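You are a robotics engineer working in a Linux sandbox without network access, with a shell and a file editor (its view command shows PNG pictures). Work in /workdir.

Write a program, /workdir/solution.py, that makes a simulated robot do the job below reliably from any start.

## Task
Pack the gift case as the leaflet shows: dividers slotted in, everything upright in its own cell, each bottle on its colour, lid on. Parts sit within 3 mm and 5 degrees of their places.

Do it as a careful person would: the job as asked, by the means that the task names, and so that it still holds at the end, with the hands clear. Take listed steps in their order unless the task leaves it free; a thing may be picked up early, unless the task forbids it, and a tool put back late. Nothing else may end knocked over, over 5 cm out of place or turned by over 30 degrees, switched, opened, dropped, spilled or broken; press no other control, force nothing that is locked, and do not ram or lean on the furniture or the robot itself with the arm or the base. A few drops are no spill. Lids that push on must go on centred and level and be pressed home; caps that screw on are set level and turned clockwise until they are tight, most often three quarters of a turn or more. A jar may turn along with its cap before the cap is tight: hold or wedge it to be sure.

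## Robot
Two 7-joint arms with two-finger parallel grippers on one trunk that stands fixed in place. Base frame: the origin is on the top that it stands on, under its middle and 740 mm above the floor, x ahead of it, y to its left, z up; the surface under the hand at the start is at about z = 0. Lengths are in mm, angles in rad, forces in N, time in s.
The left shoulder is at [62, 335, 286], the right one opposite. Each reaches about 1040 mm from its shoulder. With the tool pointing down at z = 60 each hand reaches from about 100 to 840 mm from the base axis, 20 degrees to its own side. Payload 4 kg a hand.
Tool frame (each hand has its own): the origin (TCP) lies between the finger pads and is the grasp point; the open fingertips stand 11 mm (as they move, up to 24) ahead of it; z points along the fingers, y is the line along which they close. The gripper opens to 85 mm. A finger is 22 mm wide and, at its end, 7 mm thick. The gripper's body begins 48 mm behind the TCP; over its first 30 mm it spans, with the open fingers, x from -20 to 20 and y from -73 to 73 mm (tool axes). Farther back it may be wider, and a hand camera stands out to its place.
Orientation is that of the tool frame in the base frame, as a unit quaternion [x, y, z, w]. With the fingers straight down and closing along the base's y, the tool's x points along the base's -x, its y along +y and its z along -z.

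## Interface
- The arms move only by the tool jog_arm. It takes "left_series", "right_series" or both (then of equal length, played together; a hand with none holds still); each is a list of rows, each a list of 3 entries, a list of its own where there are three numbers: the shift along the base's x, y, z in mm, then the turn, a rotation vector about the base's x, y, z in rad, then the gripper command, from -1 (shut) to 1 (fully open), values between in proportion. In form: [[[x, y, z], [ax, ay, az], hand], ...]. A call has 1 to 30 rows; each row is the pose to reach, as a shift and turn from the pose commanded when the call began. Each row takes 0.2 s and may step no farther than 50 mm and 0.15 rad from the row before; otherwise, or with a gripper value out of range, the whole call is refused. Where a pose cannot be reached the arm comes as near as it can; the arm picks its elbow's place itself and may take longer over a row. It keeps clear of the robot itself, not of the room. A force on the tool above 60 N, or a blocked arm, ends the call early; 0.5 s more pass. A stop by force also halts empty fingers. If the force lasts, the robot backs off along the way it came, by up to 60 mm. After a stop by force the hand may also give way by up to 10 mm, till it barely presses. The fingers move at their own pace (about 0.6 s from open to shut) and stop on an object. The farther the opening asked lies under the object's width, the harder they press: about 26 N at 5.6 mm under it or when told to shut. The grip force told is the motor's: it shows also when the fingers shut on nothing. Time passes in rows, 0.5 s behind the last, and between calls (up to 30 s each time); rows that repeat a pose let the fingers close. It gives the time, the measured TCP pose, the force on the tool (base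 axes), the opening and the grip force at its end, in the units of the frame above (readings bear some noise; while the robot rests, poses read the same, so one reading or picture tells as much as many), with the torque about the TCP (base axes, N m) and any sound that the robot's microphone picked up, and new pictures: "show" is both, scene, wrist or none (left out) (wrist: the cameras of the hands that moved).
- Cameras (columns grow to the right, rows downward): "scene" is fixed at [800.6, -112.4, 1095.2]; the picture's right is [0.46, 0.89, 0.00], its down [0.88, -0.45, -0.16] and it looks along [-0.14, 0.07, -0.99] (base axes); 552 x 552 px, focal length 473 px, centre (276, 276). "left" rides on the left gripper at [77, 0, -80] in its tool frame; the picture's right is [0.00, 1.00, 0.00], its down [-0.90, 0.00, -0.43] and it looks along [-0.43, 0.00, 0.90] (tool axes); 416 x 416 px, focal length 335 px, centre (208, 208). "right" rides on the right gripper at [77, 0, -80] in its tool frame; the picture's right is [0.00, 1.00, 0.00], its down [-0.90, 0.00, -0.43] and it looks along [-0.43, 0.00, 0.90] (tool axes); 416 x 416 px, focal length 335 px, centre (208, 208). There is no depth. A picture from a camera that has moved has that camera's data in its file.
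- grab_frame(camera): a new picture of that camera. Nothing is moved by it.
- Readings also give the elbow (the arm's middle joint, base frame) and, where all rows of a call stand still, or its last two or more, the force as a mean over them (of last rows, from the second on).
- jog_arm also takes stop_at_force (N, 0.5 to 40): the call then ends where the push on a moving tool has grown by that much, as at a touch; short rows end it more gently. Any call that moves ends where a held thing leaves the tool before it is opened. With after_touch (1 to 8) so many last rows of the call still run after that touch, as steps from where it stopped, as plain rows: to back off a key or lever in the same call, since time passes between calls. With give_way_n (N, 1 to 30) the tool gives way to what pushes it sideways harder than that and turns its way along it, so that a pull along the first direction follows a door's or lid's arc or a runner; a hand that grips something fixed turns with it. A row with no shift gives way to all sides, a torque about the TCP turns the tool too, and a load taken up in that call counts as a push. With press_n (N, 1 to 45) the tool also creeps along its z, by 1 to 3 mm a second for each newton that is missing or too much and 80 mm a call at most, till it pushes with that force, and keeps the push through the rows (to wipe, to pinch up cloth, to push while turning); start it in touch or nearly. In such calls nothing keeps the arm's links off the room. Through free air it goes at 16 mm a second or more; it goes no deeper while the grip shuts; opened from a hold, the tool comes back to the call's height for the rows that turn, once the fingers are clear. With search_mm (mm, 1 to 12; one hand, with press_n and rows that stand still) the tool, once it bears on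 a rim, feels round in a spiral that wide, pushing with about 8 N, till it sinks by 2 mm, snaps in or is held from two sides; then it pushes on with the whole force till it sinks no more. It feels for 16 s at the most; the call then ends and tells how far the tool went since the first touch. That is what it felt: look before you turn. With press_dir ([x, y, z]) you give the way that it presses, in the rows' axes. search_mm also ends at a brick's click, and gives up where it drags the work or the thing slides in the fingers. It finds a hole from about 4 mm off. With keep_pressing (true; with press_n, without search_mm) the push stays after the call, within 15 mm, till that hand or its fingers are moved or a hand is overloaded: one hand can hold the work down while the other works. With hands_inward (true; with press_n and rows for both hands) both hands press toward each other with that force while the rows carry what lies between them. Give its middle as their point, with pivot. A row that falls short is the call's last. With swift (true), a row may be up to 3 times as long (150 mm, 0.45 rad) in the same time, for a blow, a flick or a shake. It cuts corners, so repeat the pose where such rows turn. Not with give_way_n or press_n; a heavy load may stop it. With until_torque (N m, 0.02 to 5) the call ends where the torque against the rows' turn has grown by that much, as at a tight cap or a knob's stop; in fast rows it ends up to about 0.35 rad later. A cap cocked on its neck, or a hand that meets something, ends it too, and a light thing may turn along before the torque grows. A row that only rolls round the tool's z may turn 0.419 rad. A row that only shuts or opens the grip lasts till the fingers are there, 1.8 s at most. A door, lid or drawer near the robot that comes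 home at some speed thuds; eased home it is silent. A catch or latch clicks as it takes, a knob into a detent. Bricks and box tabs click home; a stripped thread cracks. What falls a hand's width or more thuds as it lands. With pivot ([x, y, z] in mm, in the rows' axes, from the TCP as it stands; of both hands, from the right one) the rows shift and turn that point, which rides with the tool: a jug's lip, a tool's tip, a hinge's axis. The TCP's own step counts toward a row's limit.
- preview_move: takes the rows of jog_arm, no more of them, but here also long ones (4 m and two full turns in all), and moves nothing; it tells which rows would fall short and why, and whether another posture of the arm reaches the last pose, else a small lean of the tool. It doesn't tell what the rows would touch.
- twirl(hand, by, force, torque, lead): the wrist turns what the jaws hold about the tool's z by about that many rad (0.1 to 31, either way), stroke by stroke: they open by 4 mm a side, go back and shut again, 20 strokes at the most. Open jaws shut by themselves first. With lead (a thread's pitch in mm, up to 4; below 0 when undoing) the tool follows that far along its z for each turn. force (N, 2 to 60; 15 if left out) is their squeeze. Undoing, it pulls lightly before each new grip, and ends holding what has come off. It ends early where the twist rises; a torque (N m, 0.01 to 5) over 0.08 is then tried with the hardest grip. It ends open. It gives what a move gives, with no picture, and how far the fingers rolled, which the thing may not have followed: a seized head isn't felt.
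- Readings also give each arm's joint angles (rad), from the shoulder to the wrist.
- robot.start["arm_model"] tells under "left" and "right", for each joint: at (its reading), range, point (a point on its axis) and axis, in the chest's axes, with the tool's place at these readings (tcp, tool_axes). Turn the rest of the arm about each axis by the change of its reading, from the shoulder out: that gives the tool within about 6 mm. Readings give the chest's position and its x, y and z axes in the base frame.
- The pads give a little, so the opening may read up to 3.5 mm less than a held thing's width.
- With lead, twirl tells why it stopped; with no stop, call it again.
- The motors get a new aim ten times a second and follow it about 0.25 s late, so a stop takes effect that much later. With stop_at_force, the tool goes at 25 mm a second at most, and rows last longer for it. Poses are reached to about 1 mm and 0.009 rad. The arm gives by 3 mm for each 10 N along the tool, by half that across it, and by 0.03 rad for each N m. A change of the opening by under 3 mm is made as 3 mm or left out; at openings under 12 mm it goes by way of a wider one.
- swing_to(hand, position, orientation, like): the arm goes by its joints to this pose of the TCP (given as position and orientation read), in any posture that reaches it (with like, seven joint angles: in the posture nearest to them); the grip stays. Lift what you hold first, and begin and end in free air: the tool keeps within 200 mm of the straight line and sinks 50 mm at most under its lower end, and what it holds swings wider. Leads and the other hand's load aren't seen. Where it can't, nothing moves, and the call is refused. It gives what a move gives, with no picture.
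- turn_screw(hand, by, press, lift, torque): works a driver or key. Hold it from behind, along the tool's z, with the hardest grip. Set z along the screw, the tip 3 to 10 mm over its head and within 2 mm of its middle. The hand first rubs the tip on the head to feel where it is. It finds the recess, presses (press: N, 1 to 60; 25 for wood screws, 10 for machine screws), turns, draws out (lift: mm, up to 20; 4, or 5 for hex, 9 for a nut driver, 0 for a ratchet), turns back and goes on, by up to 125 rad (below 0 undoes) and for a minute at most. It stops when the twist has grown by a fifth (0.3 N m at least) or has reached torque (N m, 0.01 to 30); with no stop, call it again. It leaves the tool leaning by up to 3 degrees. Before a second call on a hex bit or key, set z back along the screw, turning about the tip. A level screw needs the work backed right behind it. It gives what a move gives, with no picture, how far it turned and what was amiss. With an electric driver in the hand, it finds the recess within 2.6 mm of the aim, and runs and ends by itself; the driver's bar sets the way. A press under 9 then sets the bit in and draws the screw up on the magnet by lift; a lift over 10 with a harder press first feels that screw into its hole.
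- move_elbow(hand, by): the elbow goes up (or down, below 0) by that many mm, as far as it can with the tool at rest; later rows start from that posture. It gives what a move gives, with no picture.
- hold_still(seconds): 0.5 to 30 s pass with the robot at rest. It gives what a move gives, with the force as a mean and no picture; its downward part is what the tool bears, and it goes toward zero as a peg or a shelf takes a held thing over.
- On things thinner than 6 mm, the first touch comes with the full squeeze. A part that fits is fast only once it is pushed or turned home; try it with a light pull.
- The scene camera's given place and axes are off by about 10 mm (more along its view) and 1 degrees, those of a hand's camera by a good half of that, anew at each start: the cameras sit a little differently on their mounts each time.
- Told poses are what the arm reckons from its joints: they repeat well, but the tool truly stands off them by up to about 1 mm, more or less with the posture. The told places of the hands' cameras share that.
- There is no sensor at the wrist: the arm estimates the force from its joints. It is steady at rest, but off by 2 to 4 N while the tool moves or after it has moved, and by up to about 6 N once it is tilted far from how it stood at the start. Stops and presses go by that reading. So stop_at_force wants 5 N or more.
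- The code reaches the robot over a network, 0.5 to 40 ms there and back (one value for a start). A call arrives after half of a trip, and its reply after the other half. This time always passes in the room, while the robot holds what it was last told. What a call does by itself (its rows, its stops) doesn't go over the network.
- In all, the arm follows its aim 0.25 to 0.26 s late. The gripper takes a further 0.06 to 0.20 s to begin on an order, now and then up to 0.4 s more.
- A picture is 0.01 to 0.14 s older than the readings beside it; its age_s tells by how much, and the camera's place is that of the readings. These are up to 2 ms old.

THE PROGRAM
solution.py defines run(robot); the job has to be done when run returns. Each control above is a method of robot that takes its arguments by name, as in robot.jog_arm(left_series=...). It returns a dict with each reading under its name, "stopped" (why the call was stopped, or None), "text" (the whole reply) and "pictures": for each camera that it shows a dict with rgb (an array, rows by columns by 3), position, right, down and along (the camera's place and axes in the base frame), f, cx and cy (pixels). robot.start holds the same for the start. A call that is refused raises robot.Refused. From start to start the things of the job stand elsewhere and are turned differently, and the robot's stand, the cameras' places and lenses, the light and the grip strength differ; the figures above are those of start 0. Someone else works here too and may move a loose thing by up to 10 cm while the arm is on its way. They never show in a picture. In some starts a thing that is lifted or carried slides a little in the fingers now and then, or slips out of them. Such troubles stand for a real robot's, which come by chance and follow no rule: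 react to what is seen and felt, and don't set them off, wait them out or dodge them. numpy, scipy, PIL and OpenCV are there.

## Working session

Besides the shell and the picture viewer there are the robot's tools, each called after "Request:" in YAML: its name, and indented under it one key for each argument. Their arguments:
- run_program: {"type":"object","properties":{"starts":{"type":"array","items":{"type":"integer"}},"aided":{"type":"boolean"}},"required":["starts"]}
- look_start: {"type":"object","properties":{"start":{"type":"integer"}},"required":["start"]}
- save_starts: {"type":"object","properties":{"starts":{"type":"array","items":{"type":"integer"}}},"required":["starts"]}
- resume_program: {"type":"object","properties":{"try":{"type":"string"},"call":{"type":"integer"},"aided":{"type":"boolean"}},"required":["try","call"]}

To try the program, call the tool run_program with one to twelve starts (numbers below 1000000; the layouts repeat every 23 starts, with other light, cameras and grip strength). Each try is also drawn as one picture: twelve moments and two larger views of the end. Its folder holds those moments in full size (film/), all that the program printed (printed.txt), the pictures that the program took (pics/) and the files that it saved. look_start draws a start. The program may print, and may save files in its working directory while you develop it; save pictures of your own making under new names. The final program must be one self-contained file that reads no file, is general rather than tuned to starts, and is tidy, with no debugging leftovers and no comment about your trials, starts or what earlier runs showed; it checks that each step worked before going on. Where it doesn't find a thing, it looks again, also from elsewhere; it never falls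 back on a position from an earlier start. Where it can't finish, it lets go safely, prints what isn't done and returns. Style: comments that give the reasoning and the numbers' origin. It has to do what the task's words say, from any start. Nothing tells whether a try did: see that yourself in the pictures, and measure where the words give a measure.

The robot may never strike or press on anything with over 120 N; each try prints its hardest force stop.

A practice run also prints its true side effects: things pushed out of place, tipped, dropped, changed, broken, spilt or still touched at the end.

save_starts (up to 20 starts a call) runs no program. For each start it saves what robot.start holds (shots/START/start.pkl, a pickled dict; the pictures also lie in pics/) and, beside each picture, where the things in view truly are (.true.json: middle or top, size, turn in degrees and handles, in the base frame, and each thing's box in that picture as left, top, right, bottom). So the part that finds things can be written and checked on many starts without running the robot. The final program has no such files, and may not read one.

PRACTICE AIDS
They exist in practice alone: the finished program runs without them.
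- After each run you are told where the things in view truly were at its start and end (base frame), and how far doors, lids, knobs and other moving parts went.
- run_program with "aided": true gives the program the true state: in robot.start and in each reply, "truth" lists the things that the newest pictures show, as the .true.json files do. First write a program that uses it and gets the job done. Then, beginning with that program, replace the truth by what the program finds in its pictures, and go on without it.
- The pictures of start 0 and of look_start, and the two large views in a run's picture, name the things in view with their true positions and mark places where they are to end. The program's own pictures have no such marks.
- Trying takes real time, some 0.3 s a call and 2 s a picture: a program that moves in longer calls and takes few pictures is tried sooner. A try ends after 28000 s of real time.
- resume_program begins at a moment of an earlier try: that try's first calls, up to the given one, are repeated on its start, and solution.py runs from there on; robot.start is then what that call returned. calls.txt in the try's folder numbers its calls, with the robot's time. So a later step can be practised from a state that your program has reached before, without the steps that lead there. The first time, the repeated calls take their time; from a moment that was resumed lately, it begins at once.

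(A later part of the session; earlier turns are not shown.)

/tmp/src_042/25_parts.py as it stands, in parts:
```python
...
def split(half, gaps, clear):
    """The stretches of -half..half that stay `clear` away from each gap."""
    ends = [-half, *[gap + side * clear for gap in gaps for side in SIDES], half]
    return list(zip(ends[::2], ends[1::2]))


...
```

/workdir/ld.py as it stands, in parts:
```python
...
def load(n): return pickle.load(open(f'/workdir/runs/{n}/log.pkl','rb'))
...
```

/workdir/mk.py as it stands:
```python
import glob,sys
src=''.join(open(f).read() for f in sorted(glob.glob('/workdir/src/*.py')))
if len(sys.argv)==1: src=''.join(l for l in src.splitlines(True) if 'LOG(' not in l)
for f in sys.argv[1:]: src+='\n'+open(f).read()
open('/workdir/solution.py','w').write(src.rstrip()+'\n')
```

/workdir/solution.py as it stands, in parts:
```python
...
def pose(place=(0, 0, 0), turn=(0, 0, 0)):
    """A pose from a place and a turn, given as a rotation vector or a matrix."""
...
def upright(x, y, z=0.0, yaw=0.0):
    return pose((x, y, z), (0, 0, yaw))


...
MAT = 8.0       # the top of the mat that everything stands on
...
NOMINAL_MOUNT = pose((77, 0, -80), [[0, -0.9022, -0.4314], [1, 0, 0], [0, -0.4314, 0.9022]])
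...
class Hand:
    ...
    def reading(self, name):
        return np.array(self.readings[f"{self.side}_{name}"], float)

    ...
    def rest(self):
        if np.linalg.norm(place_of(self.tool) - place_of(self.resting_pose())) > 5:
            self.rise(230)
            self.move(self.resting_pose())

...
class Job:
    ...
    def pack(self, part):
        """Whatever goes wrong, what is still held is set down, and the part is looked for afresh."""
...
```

View /workdir/v/a.png

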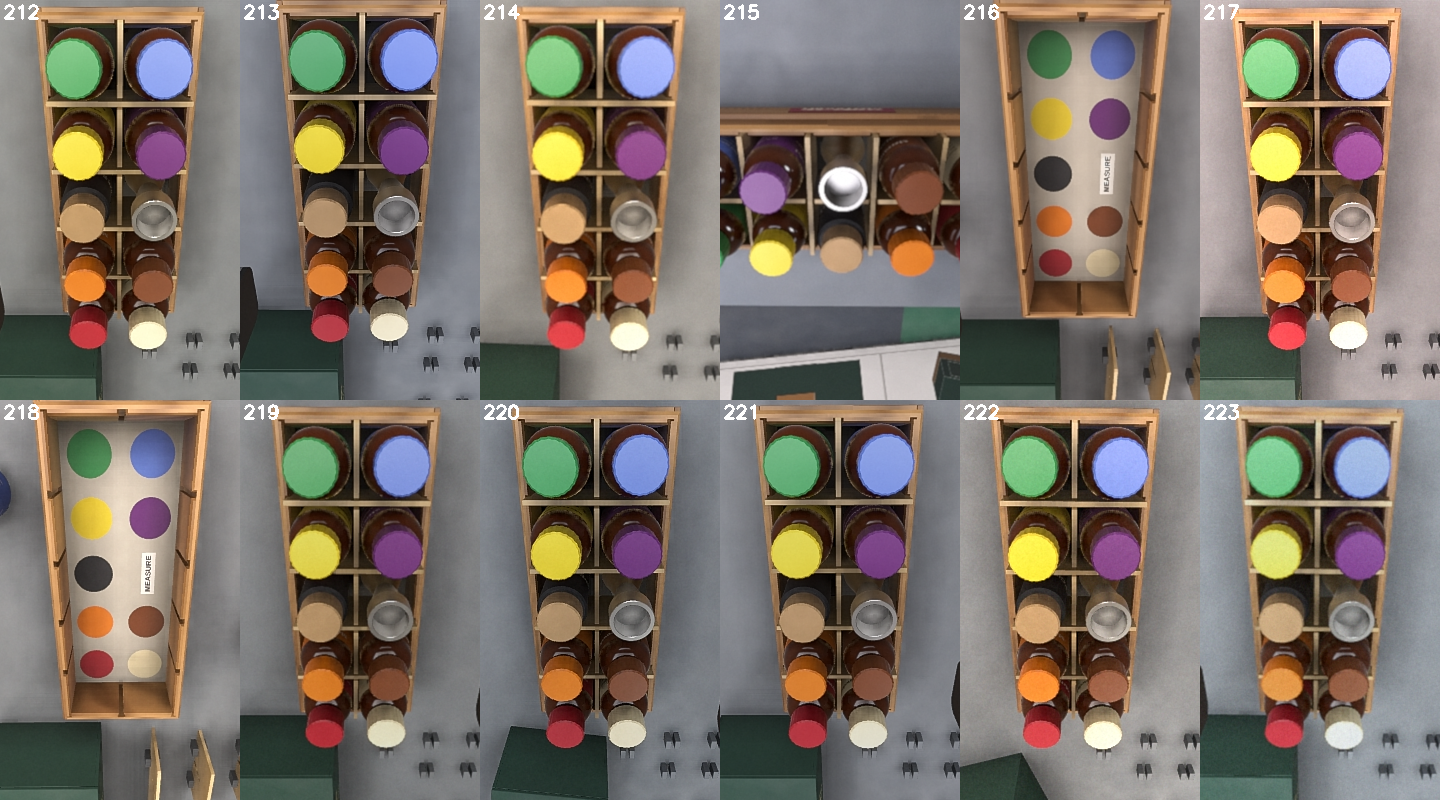

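View /workdir/runs/042_start215/film.png

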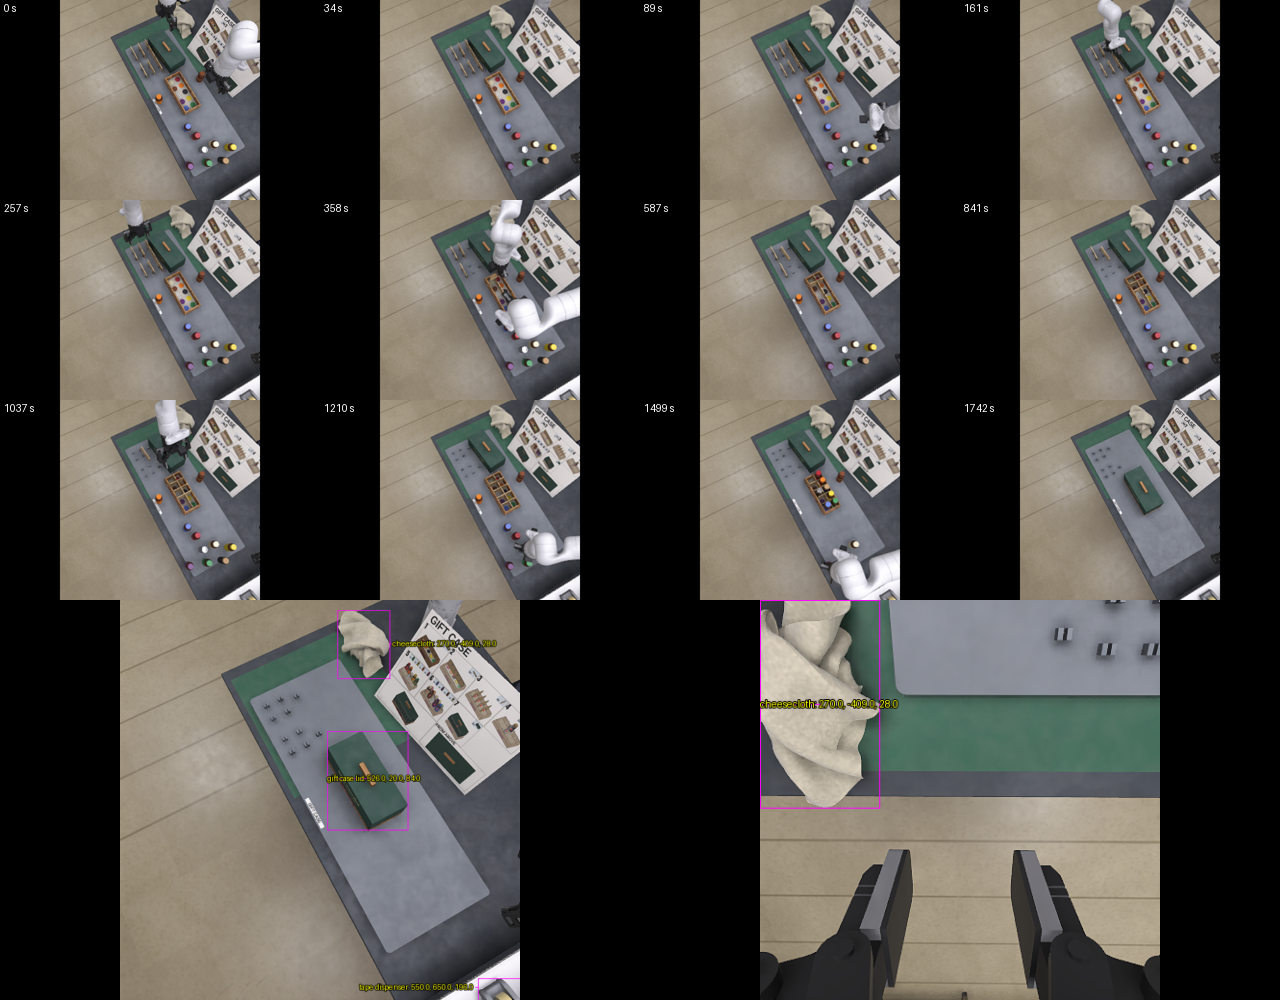

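```bash
cd /workdir && cat > t65.py <<'E'
import glob,json,numpy as np,cv2
tiles=[]
for s in (215,216,218):
    d=f'/workdir/runs/042_start{s}'; fs=sorted(glob.glob(d+'/pics/*right.json'),key=lambda f:int(f.split('/')[-1].split('_')[0]))
    c=[]
    for f in fs:
        j=json.load(open(f)); j=j['camera'] if isinstance(j.get('camera'),dict) else j
        if 270<j['position'][2]<300 and j['along'][1]>0.35 and abs(j['along'][0])<0.1 and abs(j['along'][2]+0.897)<0.03: c.append(f)
    print(s,c[-3:],fs[-1])
    im=cv2.imread(c[-1].replace('.json','.png')); cv2.putText(im,str(s),(3,18),0,0.6,(255,255,255),2); tiles.append(im)
row=np.hstack(tiles); t2=[]
for s in (212,216,217):
    d=f'/workdir/runs/042_start{s}'; fs=sorted(glob.glob(d+'/pics/*left.png'),key=lambda f:int(f.split('/')[-1].split('_')[0]))
    im=cv2.imread(fs[-1]); cv2.putText(im,str(s),(3,18),0,0.6,(255,255,255),2); t2.append(im)
cv2.imwrite('/workdir/v/a.png',np.vstack([row,np.hstack(t2)]))
E
python t65.py; ls shots/0/pics; python - <<'E'
import json
j=json.load(open('/workdir/shots/0/pics/000_scene.true.json'))
print([k for k in j])
for t in j['things']:
    if 'lid' in t.get('name','') or 'case' in t.get('name',''): print(t)
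E
```

```text
215 ['/workdir/runs/042_start215/pics/468_right.json', '/workdir/runs/042_start215/pics/556_right.json', '/workdir/runs/042_start215/pics/820_right.json'] /workdir/runs/042_start215/pics/850_right.json
216 ['/workdir/runs/042_start216/pics/082_right.json', '/workdir/runs/042_start216/pics/676_right.json'] /workdir/runs/042_start216/pics/707_right.json
218 ['/workdir/runs/042_start218/pics/082_right.json', '/workdir/runs/042_start218/pics/512_right.json'] /workdir/runs/042_start218/pics/540_right.json
000_left.json
000_left.png
000_left.true.json
000_right.json
000_right.png
000_right.true.json
000_scene.json
000_scene.png
000_scene.true.json
['time_s', 'things']
{'name': 'gift case lid', 'centre': [450.0, -320.0, 56.0], 'size': [244.0, 109.0, 96.0], 'yaw': 90.0, 'tilt': 0, 'foot_top_z': [8.0, 104.0], 'box': [42, 207, 176, 306]}
```

View /workdir/v/a.png

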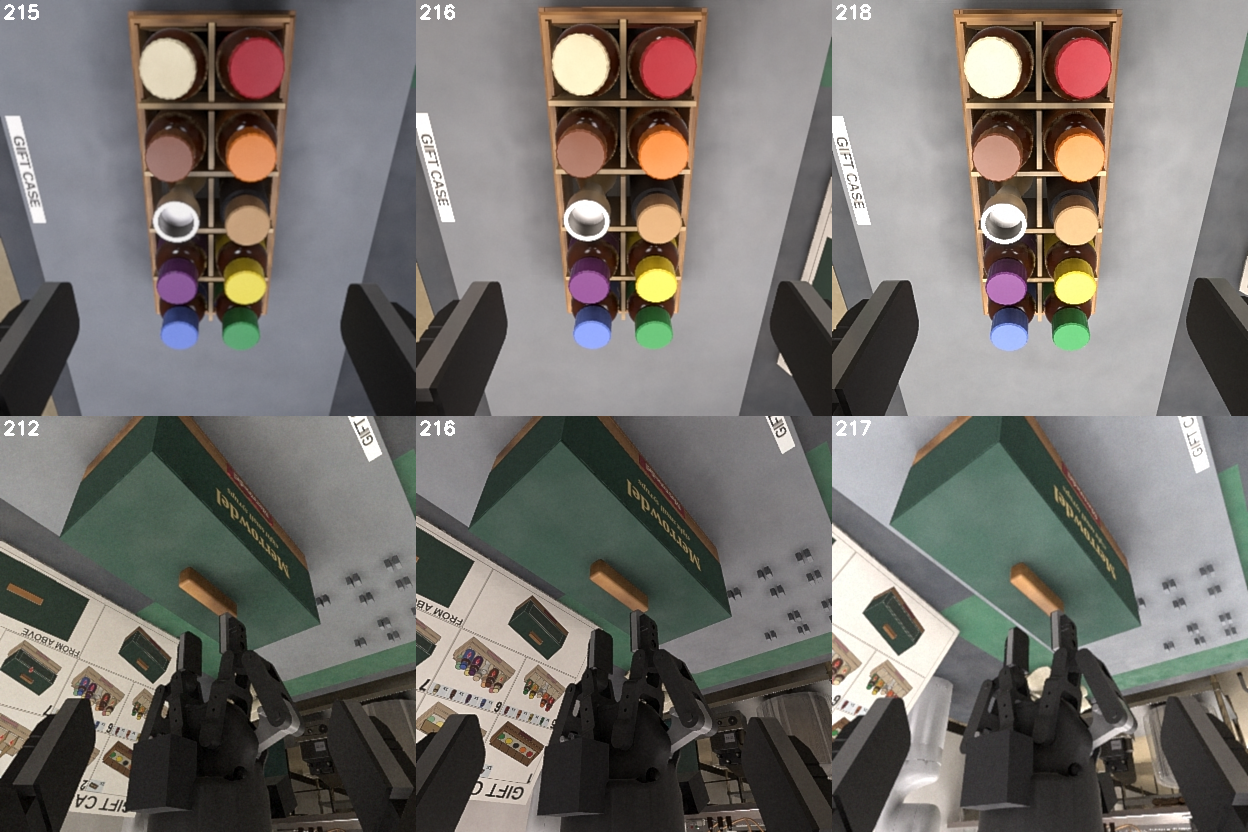

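```bash
cd /workdir && grep -A4 "^DROP" runs/041_start12/log.txt | cut -c1-160; grep "^calibrate" runs/041_start12/log.txt runs/041_start4/log.txt | cut -c1-170; grep -B6 "grip -6.06" runs/041_start4/log.txt | grep "#" ; awk '/grip -6.06/{exit} /^  #/{l=$0} END{print l}' runs/041_start4/log.txt; sed -n 108,118p runs/041_start12/calls.txt; tail -45 runs/042_start216/calls.txt | head -20; cat e_state.py | head -30
```

```text
DROP long divider (np.float64(1.1988541256716776), 0.9536437795216928, -27.28874748915232) (0, np.float64(-0.1260789250177376), 0)
  #78 jog r 167.5 3 [560.9, -267.5, 162.3] F [0.2, -1.3, -0.4] w 2.8  
  #79 jog r 168.8 3 [561.0, -267.5, 162.4] F [0.2, -1.5, 0.1] w 14.0  
  #81 jog l 170.0 3 [449.4, 429.3, 370.3] F [1.4, 1.2, 0.1] w 85.0  
  #82 jog r 171.3 4 [557.9, -267.5, 192.1] F [-1.0, -2.6, 1.3] w 14.0  
runs/041_start12/log.txt:calibrate left [525.77  19.84   7.88   1.57] [ 1.27 -1.89 -9.71] [ 0.94 -0.35  8.09] 0.94 0.8403819918144612 [526.02  19.98   1.98  -1.88 -14.3 ]
runs/041_start12/log.txt:calibrate right [525.22  19.65   8.12   1.57] [-1.65 -2.63 -4.78] [-1.4   8.04  1.88] 0.92 0.7967257844474761 [525.    19.     1.    -2.69  -1.33
runs/041_start4/log.txt:calibrate left [524.07  19.55   9.73   1.57] [ 4.62 -2.07 -0.79] [ 2.45 -6.29  7.6 ] 0.9 0.8625850340136054 [524.49  19.5    2.99  -3.59  -1.78]
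runs/041_start4/log.txt:calibrate right [524.83  19.41   8.46   1.57] [ 1.78 -0.2   9.36] [ 2.03  0.74 -9.33] 0.93 0.8597733711048159 [524.53  19.47   1.52  -1.3   12.74]
  #502 jog r 1143.1 14 [450.5, -429.7, 340.6] F [-0.7, 0.1, 2.7] w 85.3  
108 203.9 s jog_arm
109 205.6 s jog_arm
110 206.3 s jog_arm
111 207.9 s jog_arm
112 208.6 s jog_arm
113 210.3 s jog_arm
114 211.0 s jog_arm
115 212.5 s jog_arm
116 213.3 s jog_arm
117 214.9 s jog_arm
118 215.7 s jog_arm
613 1317.5 s jog_arm
614 1321.6 s jog_arm
615 1322.3 s jog_arm
616 1326.4 s jog_arm
617 1327.1 s jog_arm
618 1331.2 s jog_arm
619 1331.9 s jog_arm
620 1336.0 s jog_arm
621 1336.7 s jog_arm
622 1337.4 s jog_arm
623 1342.3 s jog_arm
624 1345.6 s jog_arm
625 1355.5 s jog_arm
626 1356.2 s jog_arm
627 1358.1 s jog_arm
628 1359.0 s jog_arm
629 1359.7 s jog_arm
630 1360.8 s jog_arm
631 1363.0 s jog_arm
632 1364.5 s jog_arm

def restore(robot):
    j=Job(robot); b=j.bench
    for h in j.hands:
        m={'left': ([-5.25, 1.13, 0.64], [-0.00425, 0.00082, -0.00408]), 'right': ([2.66, 0.35, -0.51], [0.00577, 0.00622, 0.00135])}[h.side]; h.mount=NOMINAL_MOUNT@pose(*m); h.opening=min(85.0,float(h.reading('width')))
    C=[525.42, -79.15, 8.13, 1.57]; b.case.frame=upright(C[0],C[1],MAT,np.pi/2 if abs(C[3]-np.pi/2)<.01 else C[3])
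    for p,(dx,dy) in zip(b.parts,((0,0),(100,65),(100,-65),(50,65),(50,-65))):
        p.home=upright(560.0+dx,-370.0+dy,MAT,np.pi/2)
    for p in b.parts[:13]: p.packed=True
    return j,b
```

```bash
cd /workdir && cat > e17.py <<'E'

def run(robot):
    j=Job(robot); b=j.bench; t=robot.start['t']
    for h in j.hands: h.opening=min(85.0,float(h.reading('width')))
    if t>1300:
        for h in j.hands: h.rest()
        return
    cal={'left':([525.77,19.84],[1.27,-1.89,-9.71],[.94,-.35,8.09]),'right':([525.22,19.65],[-1.65,-2.63,-4.78],[-1.4,8.04,1.88])} if t<300 else \
        {'left':([524.07,19.55],[4.62,-2.07,-.79],[2.45,-6.29,7.6]),'right':([524.83,19.41],[1.78,-.2,9.36],[2.03,.74,-9.33])}
    mid=np.mean([c[0] for c in cal.values()],0)
    for h in j.hands:
        c,p,r=cal[h.side]; h.mount=NOMINAL_MOUNT@pose(p,np.array(r)/1e3); h.offset=np.r_[mid-c,0]
    b.case.frame=upright(*mid,MAT,np.pi/2)
    for p,(x,y) in zip(b.parts,((560,-270),(660,-205),(610,-205),(610,-335),(660,-335))): p.home=p.frame=upright(x,y,MAT,np.pi/2)
    if t<300: b.parts[0].frame=None; todo=b.parts[:2]
    else:
        for p in b.parts[:4]: p.packed=True
        b.parts[4].frame=None; todo=[b.parts[4]]
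    globals()['TRIES']=3
    try:
        for p in todo: j.pack(p)
    except Trouble as e: print('FAILED',e)
    for h in j.hands: h.rest()
    print([p.name for p in b.parts if p.packed])
E
python mk.py e17.py devwrap.py; cp /tmp/final_042.py /workdir/final_042.py.txt
```

```text
(no output)
```

Request:
resume_program:
  try: "041_start12"
  call: 82

```text
start 12: the program ran to its end; ended at 451 s after 121 calls; force stops 0; side effects: none; picture: runs/043_start12/film.png
truly, at the start (base frame, mm): long divider middle [560.0, -270.0, 36.0], turned 90.0 degrees; short divider middle [660.0, -335.0, 36.0], turned 90.0 degrees; short divider middle [660.0, -205.0, 36.0], turned 90.0 degrees; short divider middle [610.0, -335.0, 36.0], turned 90.0 degrees; short divider middle [610.0, -205.0, 36.0], turned 90.0 degrees; cherry gift bottle middle [545.0, 270.0, 55.0], turned 100.0 degrees; ginger gift bottle middle [391.0, 90.0, 55.0], turned 173.0 degrees; lemon gift bottle middle [418.0, -46.0, 55.0], turned 70.0 degrees; mint gift bottle middle [678.0, 415.0, 55.0], turned 38.0 degrees; vanilla gift bottle middle [485.0, 360.0, 55.0], turned 89.0 degrees; cinnamon gift bottle middle [382.0, 181.0, 55.0], turned 101.0 degrees; elderberry gift bottle middle [572.0, 335.0, 55.0], turned -109.0 degrees; lavender gift bottle middle [657.0, 19.0, 55.0], turned -132.0 degrees; recipe tube middle [556.0, 428.0, 53.0], turned -168.0 degrees; bar measure middle [484.0, 296.0, 51.0], turned -1.0 degrees; gift case lid middle [450.0, -270.0, 56.0], turned 90.0 degrees
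truly, at the end (base frame, mm): long divider middle [525.0, 20.0, 42.0], turned 90.0 degrees; short divider middle [660.0, -335.0, 36.0], turned 90.0 degrees; short divider middle [525.0, -48.0, 42.0], turned -180.0 degrees; short divider middle [611.0, -335.0, 36.0], turned 90.0 degrees; short divider middle [611.0, -205.0, 36.0], turned 90.0 degrees; cherry gift bottle middle [545.0, 270.0, 55.0], turned 100.0 degrees; ginger gift bottle middle [391.0, 90.0, 55.0], turned 173.0 degrees; lemon gift bottle middle [418.0, -46.0, 55.0], turned 70.0 degrees; mint gift bottle middle [678.0, 415.0, 55.0], turned 38.0 degrees; vanilla gift bottle middle [485.0, 360.0, 55.0], turned 89.0 degrees; cinnamon gift bottle middle [382.0, 181.0, 55.0], turned 101.0 degrees; elderberry gift bottle middle [572.0, 335.0, 55.0], turned -109.0 degrees; lavender gift bottle middle [657.0, 19.0, 55.0], turned -132.0 degrees; recipe tube middle [556.0, 428.0, 53.0], turned -168.0 degrees; bar measure middle [484.0, 296.0, 51.0], turned -1.0 degrees; gift case lid middle [450.0, -270.0, 56.0], turned 90.0 degrees
['long divider', 'short divider 1']
```

Request:
resume_program:
  try: "041_start4"
  call: 502

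```text
start 4: the program ran to its end; ended at 1429 s after 98 calls; force stops 0; side effects: none; picture: runs/044_start4/film.png
truly, at the start (base frame, mm): long divider middle [560.0, -270.0, 36.0], turned 90.0 degrees; short divider middle [660.0, -335.0, 36.0], turned 90.0 degrees; short divider middle [660.0, -205.0, 36.0], turned 90.0 degrees; short divider middle [610.0, -335.0, 36.0], turned 90.0 degrees; short divider middle [610.0, -205.0, 36.0], turned 90.0 degrees; cherry gift bottle middle [545.0, 270.0, 55.0], turned 100.0 degrees; ginger gift bottle middle [628.0, 103.0, 55.0], turned 42.0 degrees; lemon gift bottle middle [403.0, 351.0, 55.0], turned 160.0 degrees; mint gift bottle middle [696.0, 429.0, 55.0], turned 19.0 degrees; vanilla gift bottle middle [493.0, 330.0, 55.0], turned 75.0 degrees; cinnamon gift bottle middle [656.0, 235.0, 55.0], turned -125.0 degrees; elderberry gift bottle middle [569.0, 327.0, 55.0], turned -175.0 degrees; lavender gift bottle middle [386.0, 52.0, 55.0], turned -147.0 degrees; recipe tube middle [611.0, 435.0, 53.0], turned -112.0 degrees; bar measure middle [636.0, 308.0, 51.0], turned -33.0 degrees; gift case lid middle [450.0, -270.0, 56.0], turned 90.0 degrees
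truly, at the end (base frame, mm): long divider middle [525.0, 20.0, 42.0], turned -90.0 degrees; short divider middle [526.0, 87.0, 42.0], turned 180.0 degrees; short divider middle [525.0, -48.0, 42.0], turned 0.0 degrees; short divider middle [525.0, 42.0, 42.0], turned 0.0 degrees; short divider middle [525.0, -3.0, 42.0], turned 0.0 degrees; cherry gift bottle middle [545.0, 270.0, 55.0], turned 100.0 degrees; ginger gift bottle middle [628.0, 103.0, 55.0], turned 42.0 degrees; lemon gift bottle middle [403.0, 351.0, 55.0], turned 160.0 degrees; mint gift bottle middle [696.0, 429.0, 55.0], turned 19.0 degrees; vanilla gift bottle middle [493.0, 330.0, 55.0], turned 75.0 degrees; cinnamon gift bottle middle [656.0, 235.0, 55.0], turned -125.0 degrees; elderberry gift bottle middle [569.0, 327.0, 55.0], turned -175.0 degrees; lavender gift bottle middle [386.0, 52.0, 55.0], turned -147.0 degrees; recipe tube middle [611.0, 435.0, 53.0], turned -112.0 degrees; bar measure middle [636.0, 308.0, 51.0], turned -33.0 degrees; gift case lid middle [450.0, -270.0, 56.0], turned 90.0 degrees
['long divider', 'short divider 1', 'short divider 2', 'short divider 3', 'short divider 4']
```

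Request:
resume_program:
  try: "042_start216"
  call: 621

```text
start 216: the program ran to its end; ended at 1346 s after 3 calls; force stops 0; side effects: none; picture: runs/045_start216/film.png
truly, at the start (base frame, mm): long divider middle [510.0, -320.0, 36.0], turned 90.0 degrees; short divider middle [610.0, -385.0, 36.0], turned 90.0 degrees; short divider middle [610.0, -255.0, 36.0], turned 90.0 degrees; short divider middle [560.0, -385.0, 36.0], turned 90.0 degrees; short divider middle [560.0, -255.0, 36.0], turned 90.0 degrees; cherry gift bottle middle [646.0, 289.0, 55.0], turned -139.0 degrees; ginger gift bottle middle [633.0, -1.0, 55.0], turned -159.0 degrees; lemon gift bottle middle [345.0, 244.0, 55.0], turned -158.0 degrees; mint gift bottle middle [602.0, 362.0, 55.0], turned 157.0 degrees; vanilla gift bottle middle [495.0, 290.0, 55.0], turned 111.0 degrees; cinnamon gift bottle middle [347.0, 174.0, 55.0], turned -72.0 degrees; elderberry gift bottle middle [565.0, 293.0, 55.0], turned -155.0 degrees; lavender gift bottle middle [340.0, -59.0, 55.0], turned -108.0 degrees; recipe tube middle [451.0, 374.0, 53.0], turned -179.0 degrees; bar measure middle [428.0, 299.0, 51.0], turned 69.0 degrees; gift case lid middle [400.0, -320.0, 56.0], turned 90.0 degrees
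truly, at the end (base frame, mm): long divider middle [475.0, -30.0, 42.0], turned -90.0 degrees; short divider middle [475.0, -98.0, 42.0], turned 180.0 degrees; short divider middle [475.0, -53.0, 42.0], turned 180.0 degrees; short divider middle [475.0, -8.0, 42.0], turned -180.0 degrees; short divider middle [475.0, 38.0, 42.0], turned 180.0 degrees; cherry gift bottle middle [453.0, -120.0, 61.0], turned -145.0 degrees; ginger gift bottle middle [453.0, -76.0, 61.0], turned -159.0 degrees; lemon gift bottle middle [453.0, 15.0, 61.0], turned -127.0 degrees; mint gift bottle middle [452.0, 61.0, 61.0], turned -176.0 degrees; vanilla gift bottle middle [496.0, -121.0, 61.0], turned -114.0 degrees; cinnamon gift bottle middle [498.0, -76.0, 61.0], turned 51.0 degrees; elderberry gift bottle middle [498.0, 16.0, 61.0], turned -152.0 degrees; lavender gift bottle middle [498.0, 60.0, 61.0], turned -108.0 degrees; recipe tube middle [453.0, -30.0, 59.0], turned -148.0 degrees; bar measure middle [498.0, -31.0, 57.0], turned 70.0 degrees; gift case lid middle [400.0, -320.0, 56.0], turned 90.0 degrees
```

```bash
cd /workdir && python mk.py && rm -f final_042.py.txt && cmp solution.py /tmp/final_042.py && cmp solution.py runs/042_start223/solution.py && echo identical && python -m py_compile solution.py; grep -n -i "LOG\b\|open(\|pickle\|truth\|trial\|debug\|earlier\|TODO\|layout\|\bruns\? [0-9]\|\bstart [0-9]" solution.py; grep -n "print(" solution.py; awk 'length>115' solution.py | wc -l
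```

```text
identical
694:    logs = np.log(np.asarray(colours, float) + 10)
277:    def footprint(self):
396:    def footprint(self):
1379:                print(f"Starting over with the {part.name}: {trouble}.")
1530:                print(f"Looking round: {trouble}.")
1779:        print(f"Stopped: {trouble}.")
1786:            print(f"Not withdrawn: {trouble}.")
1788:    print("Not done: " + ", ".join(left) + "." if left else "The case is packed and closed.")
0
```

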